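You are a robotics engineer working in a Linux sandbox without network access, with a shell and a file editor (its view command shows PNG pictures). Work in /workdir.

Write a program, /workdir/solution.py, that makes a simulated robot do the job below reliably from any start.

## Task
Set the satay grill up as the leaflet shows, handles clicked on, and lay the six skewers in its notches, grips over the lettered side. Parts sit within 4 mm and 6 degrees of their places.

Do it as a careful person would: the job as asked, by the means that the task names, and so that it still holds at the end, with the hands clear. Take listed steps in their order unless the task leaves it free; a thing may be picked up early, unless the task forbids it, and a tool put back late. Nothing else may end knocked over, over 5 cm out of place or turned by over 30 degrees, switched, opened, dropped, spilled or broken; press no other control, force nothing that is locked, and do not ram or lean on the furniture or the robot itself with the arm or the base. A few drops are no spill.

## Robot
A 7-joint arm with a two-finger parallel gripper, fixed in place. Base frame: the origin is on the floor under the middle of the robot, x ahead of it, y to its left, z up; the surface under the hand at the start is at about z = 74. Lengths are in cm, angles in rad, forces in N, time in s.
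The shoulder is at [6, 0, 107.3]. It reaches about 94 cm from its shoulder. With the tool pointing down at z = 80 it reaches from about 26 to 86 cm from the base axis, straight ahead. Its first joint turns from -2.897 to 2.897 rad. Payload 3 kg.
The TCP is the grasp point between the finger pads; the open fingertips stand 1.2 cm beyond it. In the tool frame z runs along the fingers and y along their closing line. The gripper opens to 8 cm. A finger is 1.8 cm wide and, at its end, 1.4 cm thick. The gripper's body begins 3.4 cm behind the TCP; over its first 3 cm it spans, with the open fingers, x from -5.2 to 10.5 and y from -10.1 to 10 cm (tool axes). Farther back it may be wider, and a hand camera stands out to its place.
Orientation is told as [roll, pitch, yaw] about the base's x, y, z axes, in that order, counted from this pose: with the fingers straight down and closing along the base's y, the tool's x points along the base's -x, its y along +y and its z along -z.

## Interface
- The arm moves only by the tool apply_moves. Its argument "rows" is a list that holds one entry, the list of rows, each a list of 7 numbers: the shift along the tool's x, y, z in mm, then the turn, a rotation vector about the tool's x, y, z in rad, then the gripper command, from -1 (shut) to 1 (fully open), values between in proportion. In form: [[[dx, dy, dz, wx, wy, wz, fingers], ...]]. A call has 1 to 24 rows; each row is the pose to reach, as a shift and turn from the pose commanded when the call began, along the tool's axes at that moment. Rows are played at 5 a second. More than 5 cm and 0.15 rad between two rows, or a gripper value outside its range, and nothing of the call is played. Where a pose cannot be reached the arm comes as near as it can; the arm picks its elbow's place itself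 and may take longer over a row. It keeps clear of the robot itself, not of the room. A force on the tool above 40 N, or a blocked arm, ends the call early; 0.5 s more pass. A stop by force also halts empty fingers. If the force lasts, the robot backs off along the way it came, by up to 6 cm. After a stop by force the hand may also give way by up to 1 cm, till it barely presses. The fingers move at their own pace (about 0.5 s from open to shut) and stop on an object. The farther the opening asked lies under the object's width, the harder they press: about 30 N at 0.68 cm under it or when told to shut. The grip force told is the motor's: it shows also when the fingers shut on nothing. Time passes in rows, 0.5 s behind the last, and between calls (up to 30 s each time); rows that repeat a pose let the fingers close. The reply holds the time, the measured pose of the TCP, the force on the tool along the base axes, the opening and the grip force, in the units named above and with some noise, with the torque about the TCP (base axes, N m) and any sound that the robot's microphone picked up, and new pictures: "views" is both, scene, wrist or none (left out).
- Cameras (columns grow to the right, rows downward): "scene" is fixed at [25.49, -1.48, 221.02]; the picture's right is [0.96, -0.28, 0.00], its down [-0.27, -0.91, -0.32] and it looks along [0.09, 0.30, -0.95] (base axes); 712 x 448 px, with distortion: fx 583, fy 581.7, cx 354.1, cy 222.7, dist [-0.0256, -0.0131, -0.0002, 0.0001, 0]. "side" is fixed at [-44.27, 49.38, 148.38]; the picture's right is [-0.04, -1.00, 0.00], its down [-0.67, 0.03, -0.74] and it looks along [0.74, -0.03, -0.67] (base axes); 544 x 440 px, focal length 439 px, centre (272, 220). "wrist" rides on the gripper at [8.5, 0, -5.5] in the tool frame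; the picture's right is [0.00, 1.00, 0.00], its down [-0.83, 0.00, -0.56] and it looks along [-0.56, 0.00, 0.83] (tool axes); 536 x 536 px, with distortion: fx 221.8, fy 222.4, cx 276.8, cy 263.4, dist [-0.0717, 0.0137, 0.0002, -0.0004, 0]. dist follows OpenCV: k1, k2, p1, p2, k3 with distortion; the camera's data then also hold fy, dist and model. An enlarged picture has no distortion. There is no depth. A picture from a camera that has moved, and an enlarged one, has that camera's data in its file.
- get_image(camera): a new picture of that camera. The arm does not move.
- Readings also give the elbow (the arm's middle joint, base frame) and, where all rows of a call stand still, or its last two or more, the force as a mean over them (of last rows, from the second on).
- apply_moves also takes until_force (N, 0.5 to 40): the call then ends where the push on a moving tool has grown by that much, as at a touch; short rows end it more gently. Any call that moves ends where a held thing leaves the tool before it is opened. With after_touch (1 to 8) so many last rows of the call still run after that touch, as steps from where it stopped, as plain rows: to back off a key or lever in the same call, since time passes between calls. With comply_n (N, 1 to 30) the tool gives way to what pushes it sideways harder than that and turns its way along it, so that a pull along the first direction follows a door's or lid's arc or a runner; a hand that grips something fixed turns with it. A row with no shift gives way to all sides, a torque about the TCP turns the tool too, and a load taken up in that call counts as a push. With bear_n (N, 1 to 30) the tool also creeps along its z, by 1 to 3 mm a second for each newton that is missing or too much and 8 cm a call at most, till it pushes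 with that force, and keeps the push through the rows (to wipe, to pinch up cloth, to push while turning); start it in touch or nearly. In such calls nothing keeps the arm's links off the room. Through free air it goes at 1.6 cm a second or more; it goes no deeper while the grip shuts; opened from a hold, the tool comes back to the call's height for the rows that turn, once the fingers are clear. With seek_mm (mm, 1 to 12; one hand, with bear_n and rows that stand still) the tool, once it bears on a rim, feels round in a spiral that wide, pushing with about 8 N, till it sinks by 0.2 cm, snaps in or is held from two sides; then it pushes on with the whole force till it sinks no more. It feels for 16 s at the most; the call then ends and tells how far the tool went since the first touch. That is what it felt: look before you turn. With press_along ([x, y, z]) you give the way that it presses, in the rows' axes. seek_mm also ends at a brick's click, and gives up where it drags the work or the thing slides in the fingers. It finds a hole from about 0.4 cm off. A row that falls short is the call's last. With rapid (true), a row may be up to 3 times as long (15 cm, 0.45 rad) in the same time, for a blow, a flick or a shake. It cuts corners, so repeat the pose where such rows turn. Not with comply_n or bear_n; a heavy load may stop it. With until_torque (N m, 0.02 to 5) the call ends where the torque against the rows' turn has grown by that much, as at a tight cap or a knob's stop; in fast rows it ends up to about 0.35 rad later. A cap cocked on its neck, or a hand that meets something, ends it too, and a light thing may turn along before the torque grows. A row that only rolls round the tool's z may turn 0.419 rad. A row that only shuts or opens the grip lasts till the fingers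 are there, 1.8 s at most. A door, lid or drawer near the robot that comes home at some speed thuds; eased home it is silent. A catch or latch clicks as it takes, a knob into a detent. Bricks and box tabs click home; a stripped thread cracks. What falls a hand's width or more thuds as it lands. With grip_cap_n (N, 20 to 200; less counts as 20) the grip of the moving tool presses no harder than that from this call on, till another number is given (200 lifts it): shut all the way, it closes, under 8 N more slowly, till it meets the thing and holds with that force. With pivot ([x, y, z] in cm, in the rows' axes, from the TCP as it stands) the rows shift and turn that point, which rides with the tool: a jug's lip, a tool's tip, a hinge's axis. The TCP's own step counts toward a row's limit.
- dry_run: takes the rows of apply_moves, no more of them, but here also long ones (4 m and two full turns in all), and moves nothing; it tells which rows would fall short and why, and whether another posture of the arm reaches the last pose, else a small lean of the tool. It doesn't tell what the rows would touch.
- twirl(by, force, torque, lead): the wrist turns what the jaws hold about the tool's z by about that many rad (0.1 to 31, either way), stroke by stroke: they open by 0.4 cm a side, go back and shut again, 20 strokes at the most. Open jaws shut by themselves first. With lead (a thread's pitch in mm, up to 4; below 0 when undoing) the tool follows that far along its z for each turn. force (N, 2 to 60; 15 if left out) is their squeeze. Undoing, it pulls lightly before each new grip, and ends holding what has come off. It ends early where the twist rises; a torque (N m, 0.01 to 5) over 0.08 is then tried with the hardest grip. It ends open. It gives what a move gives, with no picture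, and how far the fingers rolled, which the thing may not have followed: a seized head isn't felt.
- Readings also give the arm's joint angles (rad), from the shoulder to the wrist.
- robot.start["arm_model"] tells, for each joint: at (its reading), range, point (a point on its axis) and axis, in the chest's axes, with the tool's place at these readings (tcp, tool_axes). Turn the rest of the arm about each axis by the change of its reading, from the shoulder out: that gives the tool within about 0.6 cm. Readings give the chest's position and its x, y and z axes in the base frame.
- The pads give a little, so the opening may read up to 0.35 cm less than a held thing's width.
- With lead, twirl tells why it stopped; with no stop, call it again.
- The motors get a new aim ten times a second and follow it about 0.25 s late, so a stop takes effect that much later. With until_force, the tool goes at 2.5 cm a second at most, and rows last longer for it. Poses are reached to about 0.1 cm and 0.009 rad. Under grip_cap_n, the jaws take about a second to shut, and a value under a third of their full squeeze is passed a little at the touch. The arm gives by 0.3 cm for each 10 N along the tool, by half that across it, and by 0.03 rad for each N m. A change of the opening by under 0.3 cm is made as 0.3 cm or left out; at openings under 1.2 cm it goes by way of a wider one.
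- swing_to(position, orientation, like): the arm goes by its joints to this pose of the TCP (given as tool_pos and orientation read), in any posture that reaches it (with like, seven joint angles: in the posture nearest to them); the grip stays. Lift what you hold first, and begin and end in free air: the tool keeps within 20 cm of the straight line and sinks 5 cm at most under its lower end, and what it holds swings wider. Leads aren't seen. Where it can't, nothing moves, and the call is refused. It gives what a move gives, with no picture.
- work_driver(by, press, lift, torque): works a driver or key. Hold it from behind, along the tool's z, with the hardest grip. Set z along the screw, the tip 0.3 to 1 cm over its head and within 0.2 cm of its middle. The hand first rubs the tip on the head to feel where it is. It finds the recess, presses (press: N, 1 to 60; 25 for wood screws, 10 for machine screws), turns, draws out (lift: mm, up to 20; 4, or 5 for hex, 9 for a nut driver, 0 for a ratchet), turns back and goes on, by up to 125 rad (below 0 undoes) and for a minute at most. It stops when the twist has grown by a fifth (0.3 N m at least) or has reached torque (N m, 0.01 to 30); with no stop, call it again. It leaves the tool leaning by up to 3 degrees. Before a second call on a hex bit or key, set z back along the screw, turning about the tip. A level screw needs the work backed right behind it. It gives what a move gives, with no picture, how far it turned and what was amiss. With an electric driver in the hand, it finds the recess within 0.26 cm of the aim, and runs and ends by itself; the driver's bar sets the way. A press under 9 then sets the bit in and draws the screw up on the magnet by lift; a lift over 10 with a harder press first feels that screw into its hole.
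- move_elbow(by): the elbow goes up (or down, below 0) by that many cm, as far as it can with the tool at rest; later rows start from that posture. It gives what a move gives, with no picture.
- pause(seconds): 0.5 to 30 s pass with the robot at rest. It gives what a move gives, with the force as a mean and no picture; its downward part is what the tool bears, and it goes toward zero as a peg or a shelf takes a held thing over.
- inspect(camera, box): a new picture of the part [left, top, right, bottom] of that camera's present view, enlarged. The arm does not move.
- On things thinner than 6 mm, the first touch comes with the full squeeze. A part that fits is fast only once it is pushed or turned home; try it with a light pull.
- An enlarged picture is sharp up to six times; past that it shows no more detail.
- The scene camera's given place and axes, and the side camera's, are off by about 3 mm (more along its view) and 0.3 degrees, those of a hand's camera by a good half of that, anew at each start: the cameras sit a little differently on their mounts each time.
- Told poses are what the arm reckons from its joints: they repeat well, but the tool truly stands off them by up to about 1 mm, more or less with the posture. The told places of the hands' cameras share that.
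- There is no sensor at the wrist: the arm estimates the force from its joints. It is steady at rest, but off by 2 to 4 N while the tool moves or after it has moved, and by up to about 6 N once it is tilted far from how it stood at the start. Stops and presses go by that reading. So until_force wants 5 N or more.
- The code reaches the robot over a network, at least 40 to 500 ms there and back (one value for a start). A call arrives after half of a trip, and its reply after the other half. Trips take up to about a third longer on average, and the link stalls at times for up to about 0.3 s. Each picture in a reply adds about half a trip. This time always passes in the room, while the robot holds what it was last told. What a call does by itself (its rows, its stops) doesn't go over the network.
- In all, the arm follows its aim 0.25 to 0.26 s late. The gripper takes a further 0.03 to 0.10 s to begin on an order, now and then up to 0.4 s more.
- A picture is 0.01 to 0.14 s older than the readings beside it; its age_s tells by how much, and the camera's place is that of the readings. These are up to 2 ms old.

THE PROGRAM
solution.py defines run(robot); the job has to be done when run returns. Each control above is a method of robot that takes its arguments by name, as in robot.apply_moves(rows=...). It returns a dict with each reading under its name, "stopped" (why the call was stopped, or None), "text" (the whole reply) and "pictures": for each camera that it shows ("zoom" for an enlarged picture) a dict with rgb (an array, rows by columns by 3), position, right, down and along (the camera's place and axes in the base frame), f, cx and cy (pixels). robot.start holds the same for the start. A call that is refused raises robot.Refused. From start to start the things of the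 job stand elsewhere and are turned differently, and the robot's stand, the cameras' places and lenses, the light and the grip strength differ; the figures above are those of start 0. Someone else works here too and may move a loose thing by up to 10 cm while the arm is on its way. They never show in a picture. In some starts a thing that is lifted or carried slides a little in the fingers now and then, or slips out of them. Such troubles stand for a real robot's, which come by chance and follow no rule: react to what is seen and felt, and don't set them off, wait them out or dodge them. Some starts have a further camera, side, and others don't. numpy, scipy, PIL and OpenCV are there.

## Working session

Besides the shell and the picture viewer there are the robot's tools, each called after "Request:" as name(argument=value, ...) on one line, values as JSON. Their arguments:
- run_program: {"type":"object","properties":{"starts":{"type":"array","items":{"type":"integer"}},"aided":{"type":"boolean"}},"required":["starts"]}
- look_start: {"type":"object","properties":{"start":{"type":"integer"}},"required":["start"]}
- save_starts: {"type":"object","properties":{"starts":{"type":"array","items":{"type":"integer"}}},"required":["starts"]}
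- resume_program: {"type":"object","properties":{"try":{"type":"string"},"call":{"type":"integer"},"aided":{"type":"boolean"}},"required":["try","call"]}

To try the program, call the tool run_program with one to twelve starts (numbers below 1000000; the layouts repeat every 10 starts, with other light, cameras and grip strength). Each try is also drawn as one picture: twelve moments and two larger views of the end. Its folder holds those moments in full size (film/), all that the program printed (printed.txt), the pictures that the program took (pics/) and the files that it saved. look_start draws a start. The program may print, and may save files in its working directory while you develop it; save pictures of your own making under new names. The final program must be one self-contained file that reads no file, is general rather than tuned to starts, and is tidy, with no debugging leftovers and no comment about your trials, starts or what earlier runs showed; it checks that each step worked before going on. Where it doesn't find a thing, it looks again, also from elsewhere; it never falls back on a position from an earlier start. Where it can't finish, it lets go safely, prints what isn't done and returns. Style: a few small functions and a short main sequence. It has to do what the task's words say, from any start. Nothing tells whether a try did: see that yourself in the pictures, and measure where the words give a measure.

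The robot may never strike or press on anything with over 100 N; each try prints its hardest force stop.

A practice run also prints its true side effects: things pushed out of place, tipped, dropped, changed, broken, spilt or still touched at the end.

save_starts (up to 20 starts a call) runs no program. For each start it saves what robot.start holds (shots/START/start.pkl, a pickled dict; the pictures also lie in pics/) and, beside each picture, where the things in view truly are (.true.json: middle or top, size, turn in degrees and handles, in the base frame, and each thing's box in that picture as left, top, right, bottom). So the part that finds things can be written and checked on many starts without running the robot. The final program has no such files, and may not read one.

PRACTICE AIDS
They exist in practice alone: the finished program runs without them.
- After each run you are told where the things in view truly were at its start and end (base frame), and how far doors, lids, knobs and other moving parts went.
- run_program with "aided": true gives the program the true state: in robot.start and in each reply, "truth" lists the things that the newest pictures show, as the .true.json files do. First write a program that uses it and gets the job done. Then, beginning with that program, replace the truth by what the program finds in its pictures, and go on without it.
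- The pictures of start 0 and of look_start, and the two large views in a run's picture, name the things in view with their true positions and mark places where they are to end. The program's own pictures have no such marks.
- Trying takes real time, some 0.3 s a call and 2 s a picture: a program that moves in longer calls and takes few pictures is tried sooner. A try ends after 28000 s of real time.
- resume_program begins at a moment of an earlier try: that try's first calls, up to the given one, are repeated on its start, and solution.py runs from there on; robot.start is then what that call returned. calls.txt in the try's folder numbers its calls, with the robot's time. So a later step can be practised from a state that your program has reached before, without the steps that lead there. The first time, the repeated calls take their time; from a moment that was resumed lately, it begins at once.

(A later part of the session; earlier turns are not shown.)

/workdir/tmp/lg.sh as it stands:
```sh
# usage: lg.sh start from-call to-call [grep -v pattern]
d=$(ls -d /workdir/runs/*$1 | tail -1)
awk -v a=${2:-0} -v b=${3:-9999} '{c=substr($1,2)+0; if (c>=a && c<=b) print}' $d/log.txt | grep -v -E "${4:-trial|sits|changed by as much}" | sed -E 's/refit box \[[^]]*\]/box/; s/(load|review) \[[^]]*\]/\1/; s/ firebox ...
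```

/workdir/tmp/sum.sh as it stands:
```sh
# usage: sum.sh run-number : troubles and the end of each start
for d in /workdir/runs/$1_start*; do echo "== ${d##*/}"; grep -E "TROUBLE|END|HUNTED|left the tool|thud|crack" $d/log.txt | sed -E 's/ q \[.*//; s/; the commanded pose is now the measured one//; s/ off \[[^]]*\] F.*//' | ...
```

Request:
run_program(starts=[70,71,72,73,74,75,76,77,78,79,47,48], aided=true)

```text
start 70: the program ran to its end; ended at 653 s after 463 calls; force stops 0; side effects: none; picture: runs/027_start70/film.png
truly, at the start (base frame, cm): grill firebox middle [39.8, 41.1, 79.1], turned -46.0 degrees; fire grate middle [20.2, 57.0, 76.2], turned 46.0 degrees; charcoal log middle [9.3, 65.1, 75.7], turned 103.0 degrees; charcoal log middle [36.2, 80.6, 75.7], turned 87.0 degrees; charcoal log middle [12.3, 75.1, 75.7], turned -147.0 degrees; charcoal log middle [23.5, 80.1, 75.7], turned 25.0 degrees; notched rail middle [27.5, 29.0, 76.3], turned -41.0 degrees; notched rail middle [30.3, 32.3, 76.3], turned -41.0 degrees; shrimp skewer middle [47.5, 7.2, 75.4], turned -123.0 degrees; vegetable skewer middle [72.4, 19.7, 75.6], turned -150.0 degrees; shrimp skewer middle [56.6, 9.7, 75.5], turned 45.0 degrees; shrimp skewer middle [60.2, 13.3, 75.5], turned 45.0 degrees; vegetable skewer middle [67.7, 38.6, 74.8], turned -143.0 degrees; shrimp skewer middle [63.8, 16.9, 75.5], turned 45.0 degrees; grill handle middle [-5.2, 65.8, 75.2], turned -88.0 degrees; grill handle middle [3.4, 53.8, 75.2], turned 150.0 degrees
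truly, at the end (base frame, cm): grill firebox middle [39.8, 41.1, 79.1], turned -46.0 degrees; fire grate middle [39.8, 41.2, 80.4], turned -46.0 degrees; charcoal log middle [33.2, 47.9, 80.5], turned 133.0 degrees; charcoal log middle [42.4, 38.4, 80.5], turned 134.0 degrees; charcoal log middle [46.5, 34.5, 80.5], turned 135.0 degrees; charcoal log middle [37.0, 43.9, 80.5], turned -46.0 degrees; notched rail middle [35.2, 36.8, 84.0], turned 134.0 degrees; notched rail middle [44.2, 45.5, 84.0], turned 134.0 degrees; shrimp skewer middle [30.3, 47.6, 85.0], turned -46.0 degrees; vegetable skewer middle [33.4, 44.3, 85.0], turned -46.0 degrees; shrimp skewer middle [36.5, 41.1, 85.0], turned -46.0 degrees; shrimp skewer middle [39.6, 37.8, 85.0], turned -46.0 degrees; vegetable skewer middle [42.7, 34.6, 85.0], turned -46.0 degrees; shrimp skewer middle [45.9, 31.4, 85.0], turned -46.0 degrees; grill handle middle [51.2, 29.5, 81.7], turned -45.0 degrees; grill handle middle [28.4, 52.8, 81.7], turned 135.0 degrees

start 71: the program ran to its end; ended at 701 s after 499 calls; force stops 0; side effects: none; picture: runs/027_start71/film.png
truly, at the start (base frame, cm): grill firebox middle [55.6, 33.3, 79.1], turned -47.0 degrees; fire grate middle [35.1, 54.7, 76.2], turned 60.0 degrees; charcoal log middle [18.4, 62.1, 75.7], turned -41.0 degrees; charcoal log middle [37.6, 77.8, 75.7], turned -71.0 degrees; charcoal log middle [22.8, 72.0, 75.7], turned 49.0 degrees; charcoal log middle [55.1, 50.7, 75.7], turned -134.0 degrees; notched rail middle [42.3, 22.3, 76.3], turned -46.0 degrees; notched rail middle [45.4, 25.4, 76.3], turned -46.0 degrees; shrimp skewer middle [64.1, -4.0, 75.1], turned -128.0 degrees; vegetable skewer middle [81.6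, 13.4, 75.6], turned 45.0 degrees; shrimp skewer middle [70.7, 2.6, 75.5], turned 45.0 degrees; shrimp skewer middle [74.4, 6.2, 75.5], turned 45.0 degrees; vegetable skewer middle [86.1, 15.3, 75.6], turned -132.0 degrees; shrimp skewer middle [78.0, 9.8, 75.5], turned 45.0 degrees; grill handle middle [9.9, 56.2, 75.2], turned 31.0 degrees; grill handle middle [18.1, 44.9, 75.2], turned 59.0 degrees
truly, at the end (base frame, cm): grill firebox middle [55.6, 33.3, 79.1], turned -47.0 degrees; fire grate middle [55.6, 33.4, 80.4], turned -47.0 degrees; charcoal log middle [49.2, 40.2, 80.5], turned -45.0 degrees; charcoal log middle [58.2, 30.5, 80.5], turned -47.0 degrees; charcoal log middle [61.9, 26.4, 80.5], turned -48.0 degrees; charcoal log middle [52.9, 36.2, 80.5], turned 132.0 degrees; notched rail middle [51.0, 29.0, 84.0], turned 133.0 degrees; notched rail middle [60.3, 37.5, 84.0], turned 133.0 degrees; shrimp skewer middle [46.4, 40.1, 85.0], turned -48.0 degrees; vegetable skewer middle [58.5, 26.8, 85.0], turned -47.0 degrees; shrimp skewer middle [52.4, 33.4, 85.0], turned -48.0 degrees; shrimp skewer middle [55.4, 30.0, 85.0], turned -48.0 degrees; vegetable skewer middle [49.5, 36.8, 85.0], turned -48.0 degrees; shrimp skewer middle [61.5, 23.5, 85.0], turned -48.0 degrees; grill handle middle [66.7, 21.3, 81.7], turned -48.0 degrees; grill handle middle [44.6, 45.3, 81.7], turned -48.0 degrees
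Trying again: a vegetable skewer is not in its place

start 72: the program ran to its end; ended at 814 s after 560 calls; force stops 2, the hardest at 40 N; side effects: none; picture: runs/027_start72/film.png
truly, at the start (base frame, cm): grill firebox middle [46.8, 34.4, 79.1], turned -51.0 degrees; fire grate middle [28.2, 53.8, 76.2], turned 49.0 degrees; charcoal log middle [5.3, 55.6, 75.7], turned -61.0 degrees; charcoal log middle [43.1, 79.4, 75.7], turned -140.0 degrees; charcoal log middle [37.4, 74.4, 75.7], turned -138.0 degrees; charcoal log middle [58.0, 48.3, 75.7], turned 3.0 degrees; notched rail middle [37.1, 17.5, 76.3], turned -50.0 degrees; notched rail middle [40.5, 20.3, 76.3], turned -50.0 degrees; shrimp skewer middle [58.3, -5.4, 75.1], turned -142.0 degrees; vegetable skewer middle [75.6, 11.9, 75.6], turned 40.0 degrees; shrimp skewer middle [63.8, 2.1, 75.5], turned 40.0 degrees; shrimp skewer middle [67.7, 5.4, 75.5], turned 40.0 degrees; vegetable skewer middle [72.3, 37.4, 74.8], turned -136.0 degrees; shrimp skewer middle [71.7, 8.6, 75.5], turned 40.0 degrees; grill handle middle [16.0, 39.3, 75.2], turned 79.0 degrees; grill handle middle [17.9, 60.5, 75.2], turned 118.0 degrees
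truly, at the end (base frame, cm): grill firebox middle [46.8, 34.4, 79.1], turned -51.0 degrees; fire grate middle [46.7, 34.4, 80.4], turned -51.0 degrees; charcoal log middle [41.0, 41.6, 80.5], turned -51.0 degrees; charcoal log middle [49.2, 31.3, 80.5], turned 128.0 degrees; charcoal log middle [44.5, 37.3, 80.5], turned 129.0 degrees; charcoal log middle [52.7, 27.1, 80.5], turned -51.0 degrees; notched rail middle [41.9, 30.5, 84.0], turned 129.0 degrees; notched rail middle [51.8, 38.3, 84.0], turned 129.0 degrees; shrimp skewer middle [52.0, 24.2, 85.0], turned -52.0 degrees; vegetable skewer middle [40.8, 38.2, 85.0], turned -51.0 degrees; shrimp skewer middle [37.9, 41.7, 85.0], turned -51.0 degrees; shrimp skewer middle [43.5, 34.6, 85.0], turned -51.0 degrees; vegetable skewer middle [49.2, 27.6, 85.0], turned -51.0 degrees; shrimp skewer middle [46.4, 31.2, 85.0], turned -51.0 degrees; grill handle middle [36.7, 47.1, 81.7], turned -51.0 degrees; grill handle middle [57.0, 21.6, 81.7], turned 128.0 degrees
Trying again: the arm was stopped on its way (stopped in row 3: the held thing left the tool; the commanded pose is now the measured one)
Trying again: the arm was stopped on its way (stopped in row 3: the held thing left the tool; the commanded pose is now the measured one)
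Trying again: the arm was stopped on its way (stopped in row 4: the held thing left the tool; the commanded pose is now the measured one)

start 73: the program ran to its end; ended at 807 s after 486 calls; force stops 3, the hardest at 41 N; side effects: none; picture: runs/027_start73/film.png
truly, at the start (base frame, cm): grill firebox middle [52.0, 14.6, 79.1], turned -92.0 degrees; fire grate middle [53.0, 41.7, 76.2], turned 0.0 degrees; charcoal log middle [44.5, 60.5, 75.7], turned -143.0 degrees; charcoal log middle [71.4, 32.0, 75.7], turned 77.0 degrees; charcoal log middle [56.3, 57.9, 75.7], turned -175.0 degrees; charcoal log middle [66.7, 57.7, 75.7], turned 74.0 degrees; notched rail middle [35.3, 18.3, 76.3], turned -91.0 degrees; notched rail middle [39.7, 18.2, 76.3], turned -91.0 degrees; shrimp skewer middle [36.0, -12.8, 75.5], turned 2.0 degrees; vegetable skewer middle [69.2, 13.7, 74.8], turned -163.0 degrees; shrimp skewer middle [42.3, -18.3, 75.5], turned -3.0 degrees; shrimp skewer middle [47.4, -18.5, 75.5], turned -3.0 degrees; vegetable skewer middle [60.3, -21.4, 75.6], turned 2.0 degrees; shrimp skewer middle [52.5, -18.7, 75.5], turned -3.0 degrees; grill handle middle [34.4, 48.6, 75.2], turned -21.0 degrees; grill handle middle [33.1, 63.1, 75.2], turned 53.0 degrees
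truly, at the end (base frame, cm): grill firebox middle [52.0, 14.6, 79.1], turned -92.0 degrees; fire grate middle [52.1, 14.6, 80.4], turned -92.0 degrees; charcoal log middle [52.3, 24.0, 80.5], turned 86.0 degrees; charcoal log middle [51.6, 5.4, 80.5], turned -92.0 degrees; charcoal log middle [52.1, 18.6, 80.5], turned 88.0 degrees; charcoal log middle [51.9, 10.9, 80.5], turned -92.0 degrees; notched rail middle [45.7, 14.9, 84.0], turned -92.0 degrees; notched rail middle [58.3, 14.6, 84.0], turned -92.0 degrees; shrimp skewer middle [50.1, 26.0, 85.0], turned -92.0 degrees; vegetable skewer middle [49.6, 8.0, 85.0], turned -92.0 degrees; shrimp skewer middle [49.9, 17.1, 85.0], turned -92.0 degrees; shrimp skewer middle [49.7, 12.5, 85.0], turned -92.0 degrees; vegetable skewer middle [50.0, 21.6, 85.0], turned -92.0 degrees; shrimp skewer middle [49.5, 3.5, 85.0], turned -92.0 degrees; grill handle middle [52.5, 30.9, 81.7], turned -92.0 degrees; grill handle middle [51.5, -1.7, 81.7], turned -93.0 degrees
Trying again: a handle does not click on

start 74: the program ran to its end; ended at 598 s after 437 calls; force stops 0; side effects: none; picture: runs/027_start74/film.png
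truly, at the start (base frame, cm): grill firebox middle [58.7, 22.5, 79.1], turned -41.0 degrees; fire grate middle [37.7, 39.0, 76.2], turned 48.0 degrees; charcoal log middle [16.9, 55.0, 75.7], turned -80.0 degrees; charcoal log middle [42.0, 71.8, 75.7], turned -67.0 degrees; charcoal log middle [33.5, 63.1, 75.7], turned 123.0 degrees; charcoal log middle [29.2, 50.2, 75.7], turned -68.0 degrees; notched rail middle [42.2, 8.3, 76.3], turned -49.0 degrees; notched rail middle [45.5, 11.2, 76.3], turned -49.0 degrees; shrimp skewer middle [61.3, -14.3, 75.2], turned -135.0 degrees; vegetable skewer middle [82.6, -1.9, 75.6], turned 45.0 degrees; shrimp skewer middle [71.8, -12.7, 75.5], turned 45.0 degrees; shrimp skewer middle [75.4, -9.1, 75.5], turned 45.0 degrees; vegetable skewer middle [86.2, 1.7, 75.6], turned 45.0 degrees; shrimp skewer middle [79.0, -5.5, 75.5], turned 45.0 degrees; grill handle middle [13.9, 40.1, 75.2], turned -78.0 degrees; grill handle middle [25.9, 24.2, 75.2], turned -106.0 degrees
truly, at the end (base frame, cm): grill firebox middle [58.7, 22.6, 79.1], turned -41.0 degrees; fire grate middle [58.8, 22.6, 80.4], turned 139.0 degrees; charcoal log middle [65.7, 16.5, 80.5], turned 139.0 degrees; charcoal log middle [61.6, 20.0, 80.5], turned -41.0 degrees; charcoal log middle [55.7, 25.1, 80.5], turned 139.0 degrees; charcoal log middle [51.5, 28.7, 80.5], turned 139.0 degrees; notched rail middle [54.5, 17.9, 84.0], turned 139.0 degrees; notched rail middle [62.8, 27.4, 84.0], turned 139.0 degrees; shrimp skewer middle [48.7, 28.1, 85.0], turned -41.0 degrees; vegetable skewer middle [52.0, 25.1, 85.0], turned -41.0 degrees; shrimp skewer middle [55.3, 22.1, 85.0], turned -41.0 degrees; shrimp skewer middle [58.8, 19.3, 85.0], turned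 -41.0 degrees; vegetable skewer middle [62.3, 16.4, 85.0], turned -41.0 degrees; shrimp skewer middle [65.6, 13.5, 85.0], turned -41.0 degrees; grill handle middle [71.0, 11.9, 81.7], turned -41.0 degrees; grill handle middle [46.4, 33.2, 81.7], turned 139.0 degrees

start 75: the program ran to its end; ended at 739 s after 445 calls; force stops 0; side effects: none; picture: runs/027_start75/film.png
truly, at the start (base frame, cm): grill firebox middle [47.7, 41.4, 79.1], turned -40.0 degrees; fire grate middle [31.5, 60.9, 76.2], turned 46.0 degrees; charcoal log middle [5.0, 70.5, 75.7], turned -13.0 degrees; charcoal log middle [19.4, 74.0, 75.7], turned -112.0 degrees; charcoal log middle [51.3, 59.7, 75.7], turned -41.0 degrees; charcoal log middle [44.1, 78.2, 75.7], turned -141.0 degrees; notched rail middle [33.6, 29.8, 76.3], turned -44.0 degrees; notched rail middle [36.6, 33.0, 76.3], turned -44.0 degrees; shrimp skewer middle [60.2, 1.9, 75.5], turned 45.0 degrees; vegetable skewer middle [74.5, 16.4, 75.6], turned 45.0 degrees; shrimp skewer middle [63.8, 5.5, 75.5], turned 45.0 degrees; shrimp skewer middle [67.3, 9.2, 75.5], turned 45.0 degrees; vegetable skewer middle [82.7, 22.6, 75.4], turned -103.0 degrees; shrimp skewer middle [70.9, 12.8, 75.5], turned 45.0 degrees; grill handle middle [9.2, 56.0, 75.2], turned 76.0 degrees; grill handle middle [18.1, 43.9, 75.2], turned 54.0 degrees
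truly, at the end (base frame, cm): grill firebox middle [47.7, 41.4, 79.1], turned -40.0 degrees; fire grate middle [47.7, 41.4, 80.4], turned -40.0 degrees; charcoal log middle [40.5, 47.4, 80.5], turned 140.0 degrees; charcoal log middle [44.7, 43.9, 80.5], turned 140.0 degrees; charcoal log middle [54.9, 35.4, 80.5], turned -40.0 degrees; charcoal log middle [50.7, 38.9, 80.5], turned 140.0 degrees; notched rail middle [43.8, 36.5, 84.0], turned 140.0 degrees; notched rail middle [51.8, 46.1, 84.0], turned 140.0 degrees; shrimp skewer middle [37.6, 46.8, 85.0], turned -40.0 degrees; vegetable skewer middle [51.4, 35.3, 85.0], turned -40.0 degrees; shrimp skewer middle [44.5, 41.0, 85.0], turned -40.0 degrees; shrimp skewer middle [48.0, 38.2, 85.0], turned -40.0 degrees; vegetable skewer middle [41.1, 43.9, 85.0], turned -40.0 degrees; shrimp skewer middle [54.9, 32.4, 85.0], turned -40.0 degrees; grill handle middle [60.2, 31.0, 81.7], turned -41.0 degrees; grill handle middle [35.2, 51.9, 81.7], turned -41.0 degrees
Trying again: the log is not where it was

start 76: the program ran to its end; ended at 709 s after 507 calls; force stops 0; side effects: none; picture: runs/027_start76/film.png
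truly, at the start (base frame, cm): grill firebox middle [41.5, 40.5, 79.1], turned -42.0 degrees; fire grate middle [22.1, 59.9, 76.2], turned 45.0 degrees; charcoal log middle [3.5, 70.9, 75.7], turned -31.0 degrees; charcoal log middle [16.2, 75.3, 75.7], turned -101.0 degrees; charcoal log middle [37.6, 74.4, 75.7], turned -124.0 degrees; charcoal log middle [25.2, 83.9, 75.7], turned 138.0 degrees; notched rail middle [26.3, 30.0, 76.3], turned -47.0 degrees; notched rail middle [29.5, 33.0, 76.3], turned -47.0 degrees; shrimp skewer middle [50.6, 1.2, 75.2], turned 38.0 degrees; vegetable skewer middle [67.2, 19.7, 75.6], turned 47.0 degrees; shrimp skewer middle [56.7, 8.5, 75.5], turned 47.0 degrees; shrimp skewer middle [60.2, 12.2, 75.5], turned 47.0 degrees; vegetable skewer middle [62.1, 40.7, 74.8], turned -116.0 degrees; shrimp skewer middle [63.7, 15.9, 75.5], turned 47.0 degrees; grill handle middle [2.3, 54.5, 75.2], turned 54.0 degrees; grill handle middle [10.6, 44.1, 75.2], turned 67.0 degrees
truly, at the end (base frame, cm): grill firebox middle [41.5, 40.5, 79.1], turned -42.0 degrees; fire grate middle [41.6, 40.4, 80.4], turned -43.0 degrees; charcoal log middle [34.5, 46.8, 80.5], turned -42.0 degrees; charcoal log middle [48.5, 34.2, 80.5], turned 138.0 degrees; charcoal log middle [38.5, 43.0, 80.5], turned 138.0 degrees; charcoal log middle [44.4, 37.9, 80.5], turned 138.0 degrees; notched rail middle [37.3, 35.8, 84.0], turned 138.0 degrees; notched rail middle [45.8, 45.1, 84.0], turned 138.0 degrees; shrimp skewer middle [31.7, 46.4, 85.0], turned -43.0 degrees; vegetable skewer middle [35.0, 43.3, 85.0], turned -42.0 degrees; shrimp skewer middle [38.2, 40.2, 85.0], turned -43.0 degrees; shrimp skewer middle [41.5, 37.2, 85.0], turned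 -42.0 degrees; vegetable skewer middle [45.0, 34.4, 85.0], turned -43.0 degrees; shrimp skewer middle [48.2, 31.2, 85.0], turned -43.0 degrees; grill handle middle [53.5, 29.5, 81.7], turned -42.0 degrees; grill handle middle [29.4, 51.5, 81.7], turned -42.0 degrees
Trying again: a shrimp skewer is not in its place
Trying again: a vegetable skewer is not in its place

start 77: the program ran to its end; ended at 699 s after 450 calls; force stops 0; side effects: none; picture: runs/027_start77/film.png
truly, at the start (base frame, cm): grill firebox middle [41.3, 49.9, 79.1], turned -36.0 degrees; fire grate middle [19.9, 65.1, 76.2], turned 44.0 degrees; charcoal log middle [-0.3, 80.8, 75.7], turned 137.0 degrees; charcoal log middle [16.7, 78.6, 75.7], turned 50.0 degrees; charcoal log middle [45.9, 65.3, 75.7], turned -144.0 degrees; charcoal log middle [30.0, 83.1, 75.7], turned 132.0 degrees; notched rail middle [28.7, 35.7, 76.3], turned -45.0 degrees; notched rail middle [31.8, 38.8, 76.3], turned -45.0 degrees; shrimp skewer middle [46.1, 13.1, 74.7], turned 46.0 degrees; vegetable skewer middle [68.1, 29.4, 75.6], turned 51.0 degrees; shrimp skewer middle [58.3, 13.1, 75.5], turned -129.0 degrees; shrimp skewer middle [61.7, 21.4, 75.5], turned 51.0 degrees; vegetable skewer middle [74.7, 31.7, 75.6], turned -138.0 degrees; shrimp skewer middle [64.9, 25.4, 75.5], turned 51.0 degrees; grill handle middle [2.3, 64.5, 75.2], turned 83.0 degrees; grill handle middle [10.4, 48.2, 75.2], turned -137.0 degrees
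truly, at the end (base frame, cm): grill firebox middle [41.3, 49.9, 79.1], turned -36.0 degrees; fire grate middle [41.3, 49.8, 80.4], turned -37.0 degrees; charcoal log middle [48.8, 44.3, 80.5], turned 143.0 degrees; charcoal log middle [33.8, 55.5, 80.5], turned 144.0 degrees; charcoal log middle [38.1, 52.3, 80.5], turned 144.0 degrees; charcoal log middle [44.3, 47.6, 80.5], turned 144.0 degrees; notched rail middle [37.6, 44.8, 84.0], turned 144.0 degrees; notched rail middle [45.1, 54.9, 84.0], turned 144.0 degrees; shrimp skewer middle [30.9, 54.7, 85.0], turned -36.0 degrees; vegetable skewer middle [34.5, 52.0, 85.0], turned -37.0 degrees; shrimp skewer middle [38.1, 49.4, 85.0], turned -36.0 degrees; shrimp skewer middle [41.7, 46.7, 85.0], turned -36.0 degrees; vegetable skewer middle [45.3, 44.0, 85.0], turned -36.0 degrees; shrimp skewer middle [48.9, 41.2, 85.0], turned -36.0 degrees; grill handle middle [54.4, 40.2, 81.7], turned -37.0 degrees; grill handle middle [28.2, 59.5, 81.7], turned 143.0 degrees

start 78: the program ran to its end; ended at 679 s after 493 calls; force stops 0; side effects: none; picture: runs/027_start78/film.png
truly, at the start (base frame, cm): grill firebox middle [60.0, 15.6, 79.1], turned -94.0 degrees; fire grate middle [58.0, 41.7, 76.2], turned 0.0 degrees; charcoal log middle [49.2, 54.1, 75.7], turned 0.0 degrees; charcoal log middle [55.0, 53.1, 75.7], turned -2.0 degrees; charcoal log middle [62.1, 55.5, 75.7], turned -3.0 degrees; charcoal log middle [73.2, 54.8, 75.7], turned -147.0 degrees; notched rail middle [41.4, 18.1, 76.3], turned -98.0 degrees; notched rail middle [45.8, 17.5, 76.3], turned -98.0 degrees; shrimp skewer middle [40.8, -17.7, 75.5], turned -1.0 degrees; vegetable skewer middle [61.2,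 -17.9, 75.6], turned -1.0 degrees; shrimp skewer middle [45.9, -17.7, 75.5], turned -1.0 degrees; shrimp skewer middle [51.0, -17.8, 75.5], turned -1.0 degrees; vegetable skewer middle [83.1, -12.5, 74.8], turned 163.0 degrees; shrimp skewer middle [56.1, -17.8, 75.5], turned -1.0 degrees; grill handle middle [57.9, 66.7, 75.2], turned 100.0 degrees; grill handle middle [40.5, 49.2, 75.2], turned 1.0 degrees
truly, at the end (base frame, cm): grill firebox middle [60.1, 15.7, 79.1], turned -94.0 degrees; fire grate middle [60.1, 15.7, 80.4], turned -94.0 degrees; charcoal log middle [60.6, 25.0, 80.5], turned -95.0 degrees; charcoal log middle [59.5, 6.4, 80.5], turned -94.0 degrees; charcoal log middle [60.3, 19.6, 80.5], turned -93.0 degrees; charcoal log middle [59.8, 12.0, 80.5], turned 86.0 degrees; notched rail middle [53.8, 16.2, 84.0], turned -94.0 degrees; notched rail middle [66.3, 15.5, 84.0], turned -94.0 degrees; shrimp skewer middle [58.6, 27.1, 85.0], turned -93.0 degrees; vegetable skewer middle [58.3, 22.6, 85.0], turned -93.0 degrees; shrimp skewer middle [57.9, 18.2, 85.0], turned -94.0 degrees; shrimp skewer middle [57.8, 13.8, 85.0], turned -93.0 degrees; vegetable skewer middle [57.5, 9.3, 85.0], turned -94.0 degrees; shrimp skewer middle [57.0, 4.7, 85.0], turned -94.0 degrees; grill handle middle [59.0, -0.5, 81.7], turned 87.0 degrees; grill handle middle [61.1, 32.0, 81.7], turned -94.0 degrees
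Trying again: a vegetable skewer is not in its place

start 79: the program ran to its end; ended at 787 s after 453 calls; force stops 0; side effects: none; picture: runs/027_start79/film.png
truly, at the start (base frame, cm): grill firebox middle [39.6, 45.7, 79.1], turned 137.0 degrees; fire grate middle [15.9, 58.4, 76.2], turned 41.0 degrees; charcoal log middle [-11.5, 60.9, 75.7], turned 38.0 degrees; charcoal log middle [-1.9, 75.0, 75.7], turned 41.0 degrees; charcoal log middle [35.2, 78.9, 75.7], turned 78.0 degrees; charcoal log middle [17.1, 80.9, 75.7], turned -49.0 degrees; notched rail middle [23.9, 24.9, 76.3], turned -44.0 degrees; notched rail middle [26.9, 28.0, 76.3], turned -44.0 degrees; shrimp skewer middle [46.9, 5.8, 75.5], turned 45.0 degrees; vegetable skewer middle [61.2, 20.3, 75.6], turned 45.0 degrees; shrimp skewer middle [50.5, 9.4, 75.5], turned 45.0 degrees; shrimp skewer middle [54.0, 13.0, 75.5], turned 45.0 degrees; vegetable skewer middle [75.8, 29.5, 74.9], turned 101.0 degrees; shrimp skewer middle [57.6, 16.7, 75.5], turned 45.0 degrees; grill handle middle [6.2, 63.3, 75.2], turned 143.0 degrees; grill handle middle [21.5, 41.7, 75.2], turned -137.0 degrees
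truly, at the end (base frame, cm): grill firebox middle [39.6, 45.7, 79.1], turned 137.0 degrees; fire grate middle [39.6, 45.6, 80.4], turned 137.0 degrees; charcoal log middle [46.4, 39.3, 80.5], turned 136.0 degrees; charcoal log middle [32.9, 52.2, 80.5], turned 137.0 degrees; charcoal log middle [36.9, 48.3, 80.5], turned 137.0 degrees; charcoal log middle [42.5, 43.0, 80.5], turned 137.0 degrees; notched rail middle [43.9, 50.3, 84.0], turned -43.0 degrees; notched rail middle [35.3, 41.1, 84.0], turned -43.0 degrees; shrimp skewer middle [49.3, 39.6, 85.0], turned 136.0 degrees; vegetable skewer middle [46.2, 42.8, 85.0], turned 136.0 degrees; shrimp skewer middle [42.8, 45.8, 85.0], turned 136.0 degrees; shrimp skewer middle [39.6, 48.9, 85.0], turned 137.0 degrees; vegetable skewer middle [36.4, 52.1, 85.0], turned 137.0 degrees; shrimp skewer middle [33.1, 55.2, 85.0], turned 137.0 degrees; grill handle middle [51.5, 34.5, 81.7], turned -44.0 degrees; grill handle middle [27.8, 56.9, 81.7], turned -43.0 degrees

start 47: the program ran to its end; ended at 728 s after 462 calls; force stops 1, the hardest at 40 N; side effects: none; picture: runs/027_start47/film.png
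truly, at the start (base frame, cm): grill firebox middle [41.3, 49.9, 79.1], turned -36.0 degrees; fire grate middle [19.9, 65.1, 76.2], turned 44.0 degrees; charcoal log middle [-0.3, 80.8, 75.7], turned 137.0 degrees; charcoal log middle [16.7, 78.6, 75.7], turned 50.0 degrees; charcoal log middle [45.9, 65.3, 75.7], turned -144.0 degrees; charcoal log middle [30.0, 83.1, 75.7], turned 132.0 degrees; notched rail middle [28.7, 35.7, 76.3], turned -45.0 degrees; notched rail middle [31.8, 38.8, 76.3], turned -45.0 degrees; shrimp skewer middle [46.1, 13.1, 74.7], turned 46.0 degrees; vegetable skewer middle [68.1, 29.3, 75.6], turned 51.0 degrees; shrimp skewer middle [58.3, 13.1, 75.5], turned -129.0 degrees; shrimp skewer middle [61.7, 21.4, 75.5], turned 51.0 degrees; vegetable skewer middle [74.7, 31.7, 75.6], turned -138.0 degrees; shrimp skewer middle [64.9, 25.4, 75.5], turned 51.0 degrees; grill handle middle [2.3, 64.5, 75.2], turned 83.0 degrees; grill handle middle [10.4, 48.2, 75.2], turned -137.0 degrees
truly, at the end (base frame, cm): grill firebox middle [41.3, 49.9, 79.1], turned -36.0 degrees; fire grate middle [41.3, 49.9, 80.4], turned -37.0 degrees; charcoal log middle [48.9, 44.3, 80.5], turned -34.0 degrees; charcoal log middle [33.8, 55.4, 80.5], turned -35.0 degrees; charcoal log middle [38.2, 52.2, 80.5], turned 143.0 degrees; charcoal log middle [44.5, 47.4, 80.5], turned 144.0 degrees; notched rail middle [37.6, 44.8, 84.0], turned 144.0 degrees; notched rail middle [45.2, 54.9, 84.0], turned 144.0 degrees; shrimp skewer middle [30.9, 54.7, 85.0], turned -37.0 degrees; vegetable skewer middle [34.5, 52.0, 85.0], turned -37.0 degrees; shrimp skewer middle [38.2, 49.3, 85.0], turned -37.0 degrees; shrimp skewer middle [41.8, 46.6, 85.0], turned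 -36.0 degrees; vegetable skewer middle [45.4, 44.0, 85.0], turned -36.0 degrees; shrimp skewer middle [49.0, 41.3, 85.0], turned -37.0 degrees; grill handle middle [54.4, 40.2, 81.7], turned -37.0 degrees; grill handle middle [28.2, 59.5, 81.7], turned 144.0 degrees
Trying again: the handle was not caught

start 48: the program ran to its end; ended at 975 s after 469 calls; force stops 0; side effects: none; picture: runs/027_start48/film.png
truly, at the start (base frame, cm): grill firebox middle [60.0, 15.6, 79.1], turned -94.0 degrees; fire grate middle [58.0, 41.7, 76.2], turned 0.0 degrees; charcoal log middle [49.2, 54.1, 75.7], turned 0.0 degrees; charcoal log middle [55.0, 53.1, 75.7], turned -2.0 degrees; charcoal log middle [62.1, 55.5, 75.7], turned -3.0 degrees; charcoal log middle [73.2, 54.8, 75.7], turned -147.0 degrees; notched rail middle [41.4, 18.1, 76.3], turned -98.0 degrees; notched rail middle [45.8, 17.5, 76.3], turned -98.0 degrees; shrimp skewer middle [40.8, -17.7, 75.5], turned -1.0 degrees; vegetable skewer middle [61.2, -17.9, 75.6], turned -1.0 degrees; shrimp skewer middle [45.9, -17.7, 75.5], turned -1.0 degrees; shrimp skewer middle [51.0, -17.8, 75.5], turned -1.0 degrees; vegetable skewer middle [83.1, -12.5, 74.8], turned 163.0 degrees; shrimp skewer middle [56.1, -17.8, 75.5], turned -1.0 degrees; grill handle middle [57.9, 66.7, 75.2], turned 100.0 degrees; grill handle middle [40.5, 49.2, 75.2], turned 1.0 degrees
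truly, at the end (base frame, cm): grill firebox middle [60.0, 15.6, 79.1], turned -94.0 degrees; fire grate middle [60.0, 15.6, 80.4], turned -94.0 degrees; charcoal log middle [60.7, 24.9, 80.5], turned -93.0 degrees; charcoal log middle [59.4, 6.3, 80.5], turned -94.0 degrees; charcoal log middle [60.3, 19.3, 80.5], turned -94.0 degrees; charcoal log middle [59.8, 11.8, 80.5], turned 86.0 degrees; notched rail middle [53.7, 15.9, 84.0], turned -94.0 degrees; notched rail middle [46.1, 33.8, 74.1], turned -97.0 degrees; shrimp skewer middle [40.8, -17.7, 75.5], turned -1.0 degrees; vegetable skewer middle [61.2, -17.9, 75.6], turned -1.0 degrees; shrimp skewer middle [45.9, -17.7, 75.5], turned -1.0 degrees; shrimp skewer middle [51.0, -17.8, 75.5], turned -1.0 degrees; vegetable skewer middle [83.1, -12.5, 74.8], turned 163.0 degrees; shrimp skewer middle [56.1, -17.8, 75.5], turned -1.0 degrees; grill handle middle [58.9, -0.7, 81.7], turned 86.0 degrees; grill handle middle [61.2, 31.8, 81.7], turned -95.0 degrees
Trying again: the arm was stopped on its way (stopped in row 4: the held thing left the tool; the commanded pose is now the measured one)
Trying again: the arm was stopped on its way (stopped in row 5: the held thing left the tool; the commanded pose is now the measured one)
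Trying again: no rail was found
Trying again: no rail was found
Trying again: no rail was found
Trying again: no rail was found
Trying again: no rail was found
Trying again: no rail was found
Stopped: no rail was found. Not in place: rail, vegetable skewer, shrimp skewer, shrimp skewer, vegetable skewer, shrimp skewer, shrimp skewer
```

```bash
cd /workdir; W=190 sh tmp/sum.sh 027
```

```text
== 027_start47
[37 90s] TROUBLE the handle was not caught
[459 726s] END worst 0.22
== 027_start48
[96 184s] reply stopped in row 4: the held thing left the tool at [57.92 41.72 84.1 -89.99 -14.73 -179.89]
[293 475s] reply stopped in row 5: the held thing left the tool at [49.2 32.57 88.08 -96.58 0.4 -179.89]
[317 546s] TROUBLE no rail was found
[342 618s] TROUBLE no rail was found
[367 689s] TROUBLE no rail was found
[391 760s] TROUBLE no rail was found
[416 831s] TROUBLE no rail was found
[441 902s] TROUBLE no rail was found
[465 972s] TROUBLE no rail was found
[466 974s] END worst 43.54 rail0 [0.1 -12.6 0.] a0 t0; vege-7 [37.7 3.4 -9.5] a93 t0; shri-11 [42.4 -1.7 -9.5] a93 t0; shri-2 [33.4 -1.7 -9.5] a93 t0; vege7 [24.2 3.4 -9.5] a93 t0
== 027_start70
[460 652s] END worst 0.26 log9 [0.1 0.2 0.] a1 t0
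== 027_start71
[331 500s] TROUBLE a vegetable skewer is not in its place
[496 699s] END worst 0.34 vege-7 [0.1 0.3 0.] a-1 t0; shri-11 [0. 0.3 0.] a-1 t0
== 027_start72
[110 182s] reply stopped in row 3: the held thing left the tool at [2.43 53.98 81.46 -150.89 0.11 -179.66]
[351 528s] reply stopped in row 3: the held thing left the tool at [81.05 5.33 80.63 -50.4 -0.4 179.66]
[454 673s] reply stopped in row 4: the held thing left the tool at [69.6 33.95 82.36 135.42 -29.79 179.6]
[557 812s] END worst 0.20
== 027_start73
[53 140s] TROUBLE a handle does not click on
[483 804s] END worst 0.30 shri-2 [-0.2 0.2 0.] a0 t0; shri11 [-0.1 0.3 0.] a0 t0
== 027_start74
[434 597s] END worst 0.21
== 027_start75
[125 236s] TROUBLE the log is not where it was
[442 737s] END worst 0.17
== 027_start76
[353 519s] TROUBLE a shrimp skewer is not in its place
[440 631s] TROUBLE a vegetable skewer is not in its place
[504 708s] END worst 0.24
== 027_start77
[447 697s] END worst 0.18
== 027_start78
[417 596s] TROUBLE a vegetable skewer is not in its place
[490 678s] END worst 0.34 rail0 [-0.2 -0.1 0.] a0 t0; vege7 [-0.2 0.3 0.] a0 t0; shri2 [-0.2 0.2 0.] a1 t0
== 027_start79
[450 785s] END worst 0.25 shri-11 [0. 0.2 0.] a-1 t0
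```

```bash
cd /workdir; echo 47; W=210 sh tmp/lg.sh 027_start47 24 50; echo 73; W=210 sh tmp/lg.sh 027_start73 24 85; echo 72; grep "reply" runs/027_start72/log.txt | grep -v "changed by as much" | grep -i "force on\|above\|40 N" | cut -c1-260
```

```text
47
[25] finds leaflet [(np.float64(0.87), 0.91, 189), (np.float64(0.59), 0.27, 42), (np.float64(0.56), 0.55, 177), (np.float64(0.5), 0.17, 141), (np.float64(0.48), 0.3, 47), (np.float64(0.46), 0.34, 22)]
[25] seen [65.28 55.51 74.14 -44.72 0.92 0.35] s=0.91 n=189 leaflet
[25] finds board [(np.float64(0.56), 0.85, 392), (np.float64(0.37), 0.43, 438), (np.float64(0.36), 0.56, 413), (np.float64(0.35), 0.3, 273), (np.float64(0.35), 0.21, 245), (np.float64(0.31), 0.52, 253)]
[25] seen [63.11 23.49 74.09 141.08 0.64 -0.04] s=0.85 n=392 board
[25] finds rail stand [(np.float64(0.93), 0.9, 670), (np.float64(0.73), 0.0, 0), (np.float64(0.6), 0.45, 627), (np.float64(0.54), 0.0, 0), (np.float64(0.49), 0.51, 195), (np.float64(0.48), 0.56, 295)]
[25] seen [30.34 37.17 74.09 135.42 0.16 0.] s=0.90 n=670 rail stand
[25] finds grate [(np.float64(0.68), 0.96, 1415), (np.float64(0.56), 0.96, 1415), (np.float64(0.46), 0.67, 1425), (np.float64(0.43), 0.66, 1337), (np.float64(0.35), 0.67, 1425), (np.float64(0.35), 0.47, 1099)]
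[25] seen [19.85 65.05 74.05 134.68 0.13 -0.07] s=0.96 n=1415 err=[0. 0.1 0.1 0.7] grate
[25] finds handle [(np.float64(0.99), 0.99, 311), (np.float64(0.97), 0.95, 230), (np.float64(0.65), 0.26, 398), (np.float64(0.57), 0.29, 177), (np.float64(0.57), 0.25, 412), (np.float64(0.56), 0.12, 192), (np.f
[25] seen [2.26 64.38 74.05 173.08 0.23 0.03] s=0.99 n=311 err=[0. 0.1 0. 0.1] handle
[25] seen [10.44 48.16 74.14 133.41 0.08 0.02] s=0.95 n=230 err=[0.1 0. 0.1 0.4] handle
[25] finds log [(np.float64(1.0), 0.92, 583), (np.float64(0.99), 0.99, 422), (np.float64(0.99), 0.92, 467), (np.float64(0.98), 0.87, 301), (np.float64(0.84), 0.25, 591), (np.float64(0.75), 0.91, 467), (np.float
[25] seen [29.93 83.16 74.02 41.89 -0.16 0.07] s=0.99 n=422 err=[0. -0.1 0. -0.1] log
[25] seen [45.89 65.36 74.03 125.81 0.07 -0.04] s=0.92 n=583 err=[-0.1 0. 0. -0.2] log
[25] seen [16.56 78.61 74.01 140.79 0.08 -0.02] s=0.92 n=467 err=[0.1 0.1 0. 0.8] log
[25] seen [-0.27 80.6 74.03 47.48 0.05 0.] s=0.87 n=301 err=[0.1 0.2 0. 0.5] log
[25] finds shrimp skewer [(np.float64(0.76), 0.81, 353), (np.float64(0.74), 0.89, 229), (np.float64(0.73), 0.8, 290), (np.float64(0.73), 0.87, 207), (np.float64(0.54), 0.0, 134), (np.float64(0.5), 0.07, 98), (n
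[25] seen [60.27 11.55 75.69 -39.1 -0.66 -0.02] s=0.89 n=229 err=[0.1 0. 0.2 -0.1] shrimp skewer
[25] seen [44.52 14.66 74.83 135.79 0.22 -0.01] s=0.87 n=207 err=[-0.2 0. 0.1 -0.2] shrimp skewer
[25] seen [60. 22.94 75.57 140.97 0.38 0.] s=0.81 n=353 err=[-0.1 -0.1 0.1 0.] shrimp skewer
[25] seen [63.2 26.92 75.54 141. 0.72 0.01] s=0.80 n=290 err=[-0.1 -0.1 0. 0.] shrimp skewer
[25] finds vegetable skewer [(np.float64(0.85), 0.86, 315), (np.float64(0.82), 0.85, 259), (np.float64(0.36), 0.19, 195), (np.float64(0.34), 0.0, 130), (np.float64(0.34), 0.2, 334)]
[25] seen [76.4 30.02 75.87 -47.92 -0.17 -0.01] s=0.86 n=315 err=[0. 0.1 0.3 0.1] vegetable skewer
[25] seen [66.5 30.86 75.82 141.24 -0.82 0.01] s=0.85 n=259 err=[-0.2 -0.2 0.2 0.2] vegetable skewer
[25] PLAN handle [10.44 48.16 74.14 133.41 0.08 0.02] grip [0. 0. 2.4 0. 0. 0.] 3.800 None
[28] locate [10.42 48.27 74.14 133.24 0.09 0.02] s=1.00 n=166 err=[0. 0.1 0.1 0.2] handle
[30] locate [10.4 48.26 74.13 133.48 0.13 0.07] s=1.00 n=134 err=[0. 0. 0.1 0.5] handle
[36] reply stopped in row 1: the force on the tool passed its limit at 40 N (the readings are from after the stop) at [10.45 48.36 76.65 -46.62 0.06 179.89] off [0.01 -0.01 -0.06 0. 0. 0.01] F [-0.1, -0.7, 0.8]
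[36] pinch handle 0.057 3.010 3.300
[37] TROUBLE the handle was not caught
[37] PLAN handle [10.4 48.26 74.13 133.48 0.13 0.07] grip [0. 0. 2.4 0. 0. 0.] 3.800 None
[40] locate [10.5 48.36 74.13 133.24 0.14 0.06] s=1.00 n=166 err=[0. 0. 0.1 0.2] handle
[42] locate [10.48 48.38 74.13 133.45 0.17 0.11] s=1.00 n=134 err=[-0.1 0. 0.1 0.4] handle
[45] pinch handle 0.040 2.130 30.300
[48] load s=0.99 n=75 err=[0. -0.1 0.1 0.2] tilt=1 handle moved [0.06 -0.08 0. 0.08 0.01 -0.01]
[48] box s=0.93 n=87 err=[-0.1 0. 0.1 -0.1]
[50] load s=1.00 n=74 err=[0. 0. 0.1 0.7] tilt=1 handle moved [0.04 0.05 0. 0.02 0.02 -0.05]
[50] box s=0.99 n=68 err=[-0.1 0. 0.1 0.]
73
[26] finds leaflet [(np.float64(0.83), 0.95, 177), (np.float64(0.53), 0.0, 0), (np.float64(0.52), 0.58, 161), (np.float64(0.52), 0.25, 102), (np.float64(0.47), 0.0, 0), (np.float64(0.46), 0.0, 0)]
[26] seen [78.6 9.07 74.14 -91.29 -0.93 0.06] s=0.95 n=177 leaflet
[26] finds board [(np.float64(0.79), 0.94, 378), (np.float64(0.46), 0.7, 350), (np.float64(0.43), 0.58, 394), (np.float64(0.4), 0.48, 215), (np.float64(0.39), 0.48, 303), (np.float64(0.36), 0.51, 225)]
[26] seen [50.02 -18.41 74.17 87.26 -0.44 0.54] s=0.94 n=378 board
[26] finds rail stand [(np.float64(0.92), 0.91, 465), (np.float64(0.57), 0.1, 195), (np.float64(0.56), 0.47, 349), (np.float64(0.55), 0.46, 358), (np.float64(0.43), 0.26, 389), (np.float64(0.42), 0.54, 193)]
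[26] seen [37.57 18.35 74.12 88.61 -0.11 -0.07] s=0.91 n=465 rail stand
[26] finds grate [(np.float64(0.58), 0.95, 1407), (np.float64(0.57), 0.95, 1407), (np.float64(0.43), 0.66, 1368), (np.float64(0.38), 0.64, 1356), (np.float64(0.36), 0.38, 1379), (np.float64(0.36), 0.49, 1256)]
[26] seen [53.26 41.78 74.07 89.88 -0.03 -0.03] s=0.95 n=1407 err=[0.1 -0.3 0.1 -0.1] grate
[26] finds handle [(np.float64(0.99), 0.97, 200), (np.float64(0.98), 0.99, 303), (np.float64(0.7), 0.16, 143), (np.float64(0.63), 0.08, 174), (np.float64(0.52), 0.21, 204), (np.float64(0.51), 0.28, 312), (np.fl
[26] seen [34.58 48.76 73.99 68.91 0.19 0.04] s=0.99 n=303 err=[0.2 -0.1 0. -0.1] handle
[26] seen [33.18 63.3 74.07 142.5 0.02 -0.04] s=0.97 n=200 err=[0.1 -0.2 0.1 -0.5] handle
[26] finds log [(np.float64(1.0), 0.94, 764), (np.float64(0.99), 0.93, 304), (np.float64(0.98), 0.94, 337), (np.float64(0.97), 0.93, 429), (np.float64(0.87), 0.38, 391), (np.float64(0.75), 0.63, 442), (np.float
[26] seen [71.69 31.96 74.12 167.08 -0.01 -0.02] s=0.94 n=764 err=[-0.3 0. 0.1 0.1] log
[26] seen [66.98 57.71 74.1 163.38 -0.05 0.] s=0.94 n=337 err=[-0.3 -0.1 0.1 -0.6] log
[26] seen [44.7 60.57 74.08 126.86 0.04 -0.01] s=0.93 n=304 err=[0.1 0.2 0.1 -0.1] log
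[26] seen [56.57 57.94 74.12 94.55 0.03 -0.1] s=0.93 n=429 err=[0. 0.3 0.1 -0.4] log
[26] finds shrimp skewer [(np.float64(0.79), 0.97, 290), (np.float64(0.75), 0.94, 291), (np.float64(0.73), 0.98, 163), (np.float64(0.72), 0.91, 256), (np.float64(0.5), 0.09, 226), (np.float64(0.49), 0.12, 195),
[26] seen [52.63 -16.3 75.69 87.34 0.06 0.] s=0.97 n=290 err=[0. 0. 0.2 0.3] shrimp skewer
[26] seen [36.02 -10.37 75.6 91.5 0.06 0.02] s=0.98 n=163 err=[0. -0.1 0.1 -0.5] shrimp skewer
[26] seen [47.56 -16.06 75.63 87.3 0.13 0.] s=0.94 n=291 err=[0. 0. 0.1 0.3] shrimp skewer
[26] seen [42.44 -15.89 75.6 87.31 -0.08 0.01] s=0.91 n=256 err=[0. 0. 0.1 0.3] shrimp skewer
[26] finds vegetable skewer [(np.float64(0.86), 0.95, 408), (np.float64(0.85), 0.96, 242)]
[26] seen [60.28 -18.99 75.75 92.06 0.11 0.] s=0.96 n=242 err=[0. -0.1 0.2 0.1] vegetable skewer
[26] seen [70.07 11.43 75.09 -72.72 -0.03 -0.02] s=0.95 n=408 err=[0. 0.2 0.3 0.3] vegetable skewer
[26] PLAN handle [34.58 48.76 73.99 68.91 0.19 0.04] grip [0. 0. 2.4 0. 0. 0.] 3.800 None
[29] locate [34.61 48.76 74. 68.6 0.17 0.04] s=1.00 n=161 err=[0.2 -0.1 0. -0.4] handle
[31] locate [34.59 48.74 74.01 68.88 0.12 0.1] s=0.98 n=134 err=[0.2 -0.1 0. -0.1] handle
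[34] pinch handle 0.026 2.140 35.100
[37] load s=0.90 n=76 err=[0.2 0. 0. 0.2] tilt=1 handle moved [0.04 -0.04 0.02 -0.18 0. 0.04]
[37] box s=0.99 n=81 err=[0. 0.1 0.1 0.1]
[39] load s=0.87 n=76 err=[0.2 -0.1 0. -0.5] tilt=1 handle moved [-0.03 -0.02 0.01 -0.15 -0.03 0.01]
[39] box s=1.00 n=62 err=[0. 0.1 0.1 0.2]
[42] load s=0.95 n=76 err=[0.2 -0.1 0. -0.4] tilt=1 handle moved [-0.02 0.03 0.02 0.06 -0.03 0.]
[42] box s=0.97 n=34 err=[0. 0. 0.1 0.2]
[42] lowered -0.023
[48] reply stopped in row 3: the force on the tool passed its limit at 40 N (the readings are from after the stop) at [51.9 31.12 85.24 176.5 -0.29 -179.6] off [0.62 0.19 0.13 0. 0.01 0.04] F [-0.2, 0.2, 3.7]
[48] press False 1.063 [-0.2, 0.2, 3.7]
[51] reply stopped in row 14: the force on the tool passed its limit at 41 N (the readings are from after the stop) at [52.68 30.94 85.34 178.8 0.69 179.83] off [-0.12 0.01 -2.36 -0. -0.01 0.] F [-1.7, -0.6, 6.
[52] reply stopped in row 3: the force on the tool passed its limit at 40 N (the readings are from after the stop) at [52.31 31.36 85.26 177.42 0.29 -179.77] off [0.38 0.41 0.08 0.01 0.01 0.02] F [-3.0, -1.6, 5
[52] press False 1.083 [-3.0, -1.6, 5.8]
[53] TROUBLE a handle does not click on
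[60] finds handle [(np.float64(0.59), 0.08, 206), (np.float64(0.57), 0.1, 237), (np.float64(0.46), 0.5, 15), (np.float64(0.43), 0.58, 66), (np.float64(0.42), 0.07, 219), (np.float64(0.41), 0.02, 131)]
[60] RUMMAGED [52.6 31.49 81.52 12.21 -8.97 -8.04] s=0.89 n=280 err=[0.3 -0.2 0.2 1.2] tilt=12 handle
[60] PLAN handle [52.6 31.49 81.52 12.21 -8.97 -8.04] grip [2. 0. 2.4 0. 0. 0.] 2.550 None
[63] locate [52.58 31.56 81.5 12.03 -9.01 -7.94] s=1.00 n=130 err=[0.3 -0.1 0.2 1.] tilt=12 handle
[65] locate [52.61 31.48 81.51 12.16 -8.98 -8.] s=0.94 n=114 err=[0.3 -0.2 0.2 1.2] tilt=12 handle
[71] pinch handle 0.098 2.110 35.200
[74] load s=0.96 n=76 err=[0.1 0. 0.1 0.1] tilt=1 handle moved [0.08 -0.04 0. 0.02 0.05 0.]
[74] box s=0.97 n=100 err=[0. 0.1 0.1 0.]
[76] load s=0.98 n=76 err=[0.1 0. 0.2 0.1] tilt=1 handle moved [-0.03 0.01 0. -0.02 0.02 -0.01]
[76] box s=1.00 n=85 err=[0. 0.1 0.1 0.]
[80] load s=0.98 n=76 err=[0.2 0. 0.2 0.] tilt=1 handle moved [-0.02 0.01 0. 0. 0.02 -0.02]
[80] box s=0.94 n=54 err=[0. 0.1 0.1 0.1]
[80] lowered 0.044
[85] press True 0.055 [-2.4, -0.5, 5.6]
72
[516 764s] reply stopped in row 11: the force on the tool passed its limit at 40 N (the readings are from after the stop); the commanded pose is now the measured one at [52.93 1.35 77.04 128.32 -0.11 179.89] off [-0.02 -0.01 -0.81 -0. -0.01 0.] F [-0.4, -1.7, 
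[528 780s] reply stopped in row 11: the force on the tool passed its limit at 40 N (the readings are from after the stop); the commanded pose is now the measured one at [52.42 0.96 76.56 125.17 0.11 -179.89] off [-0.07 -0.01 -0.86 0. 0. 0.] F [-0.8, -1.3, -0.6
```

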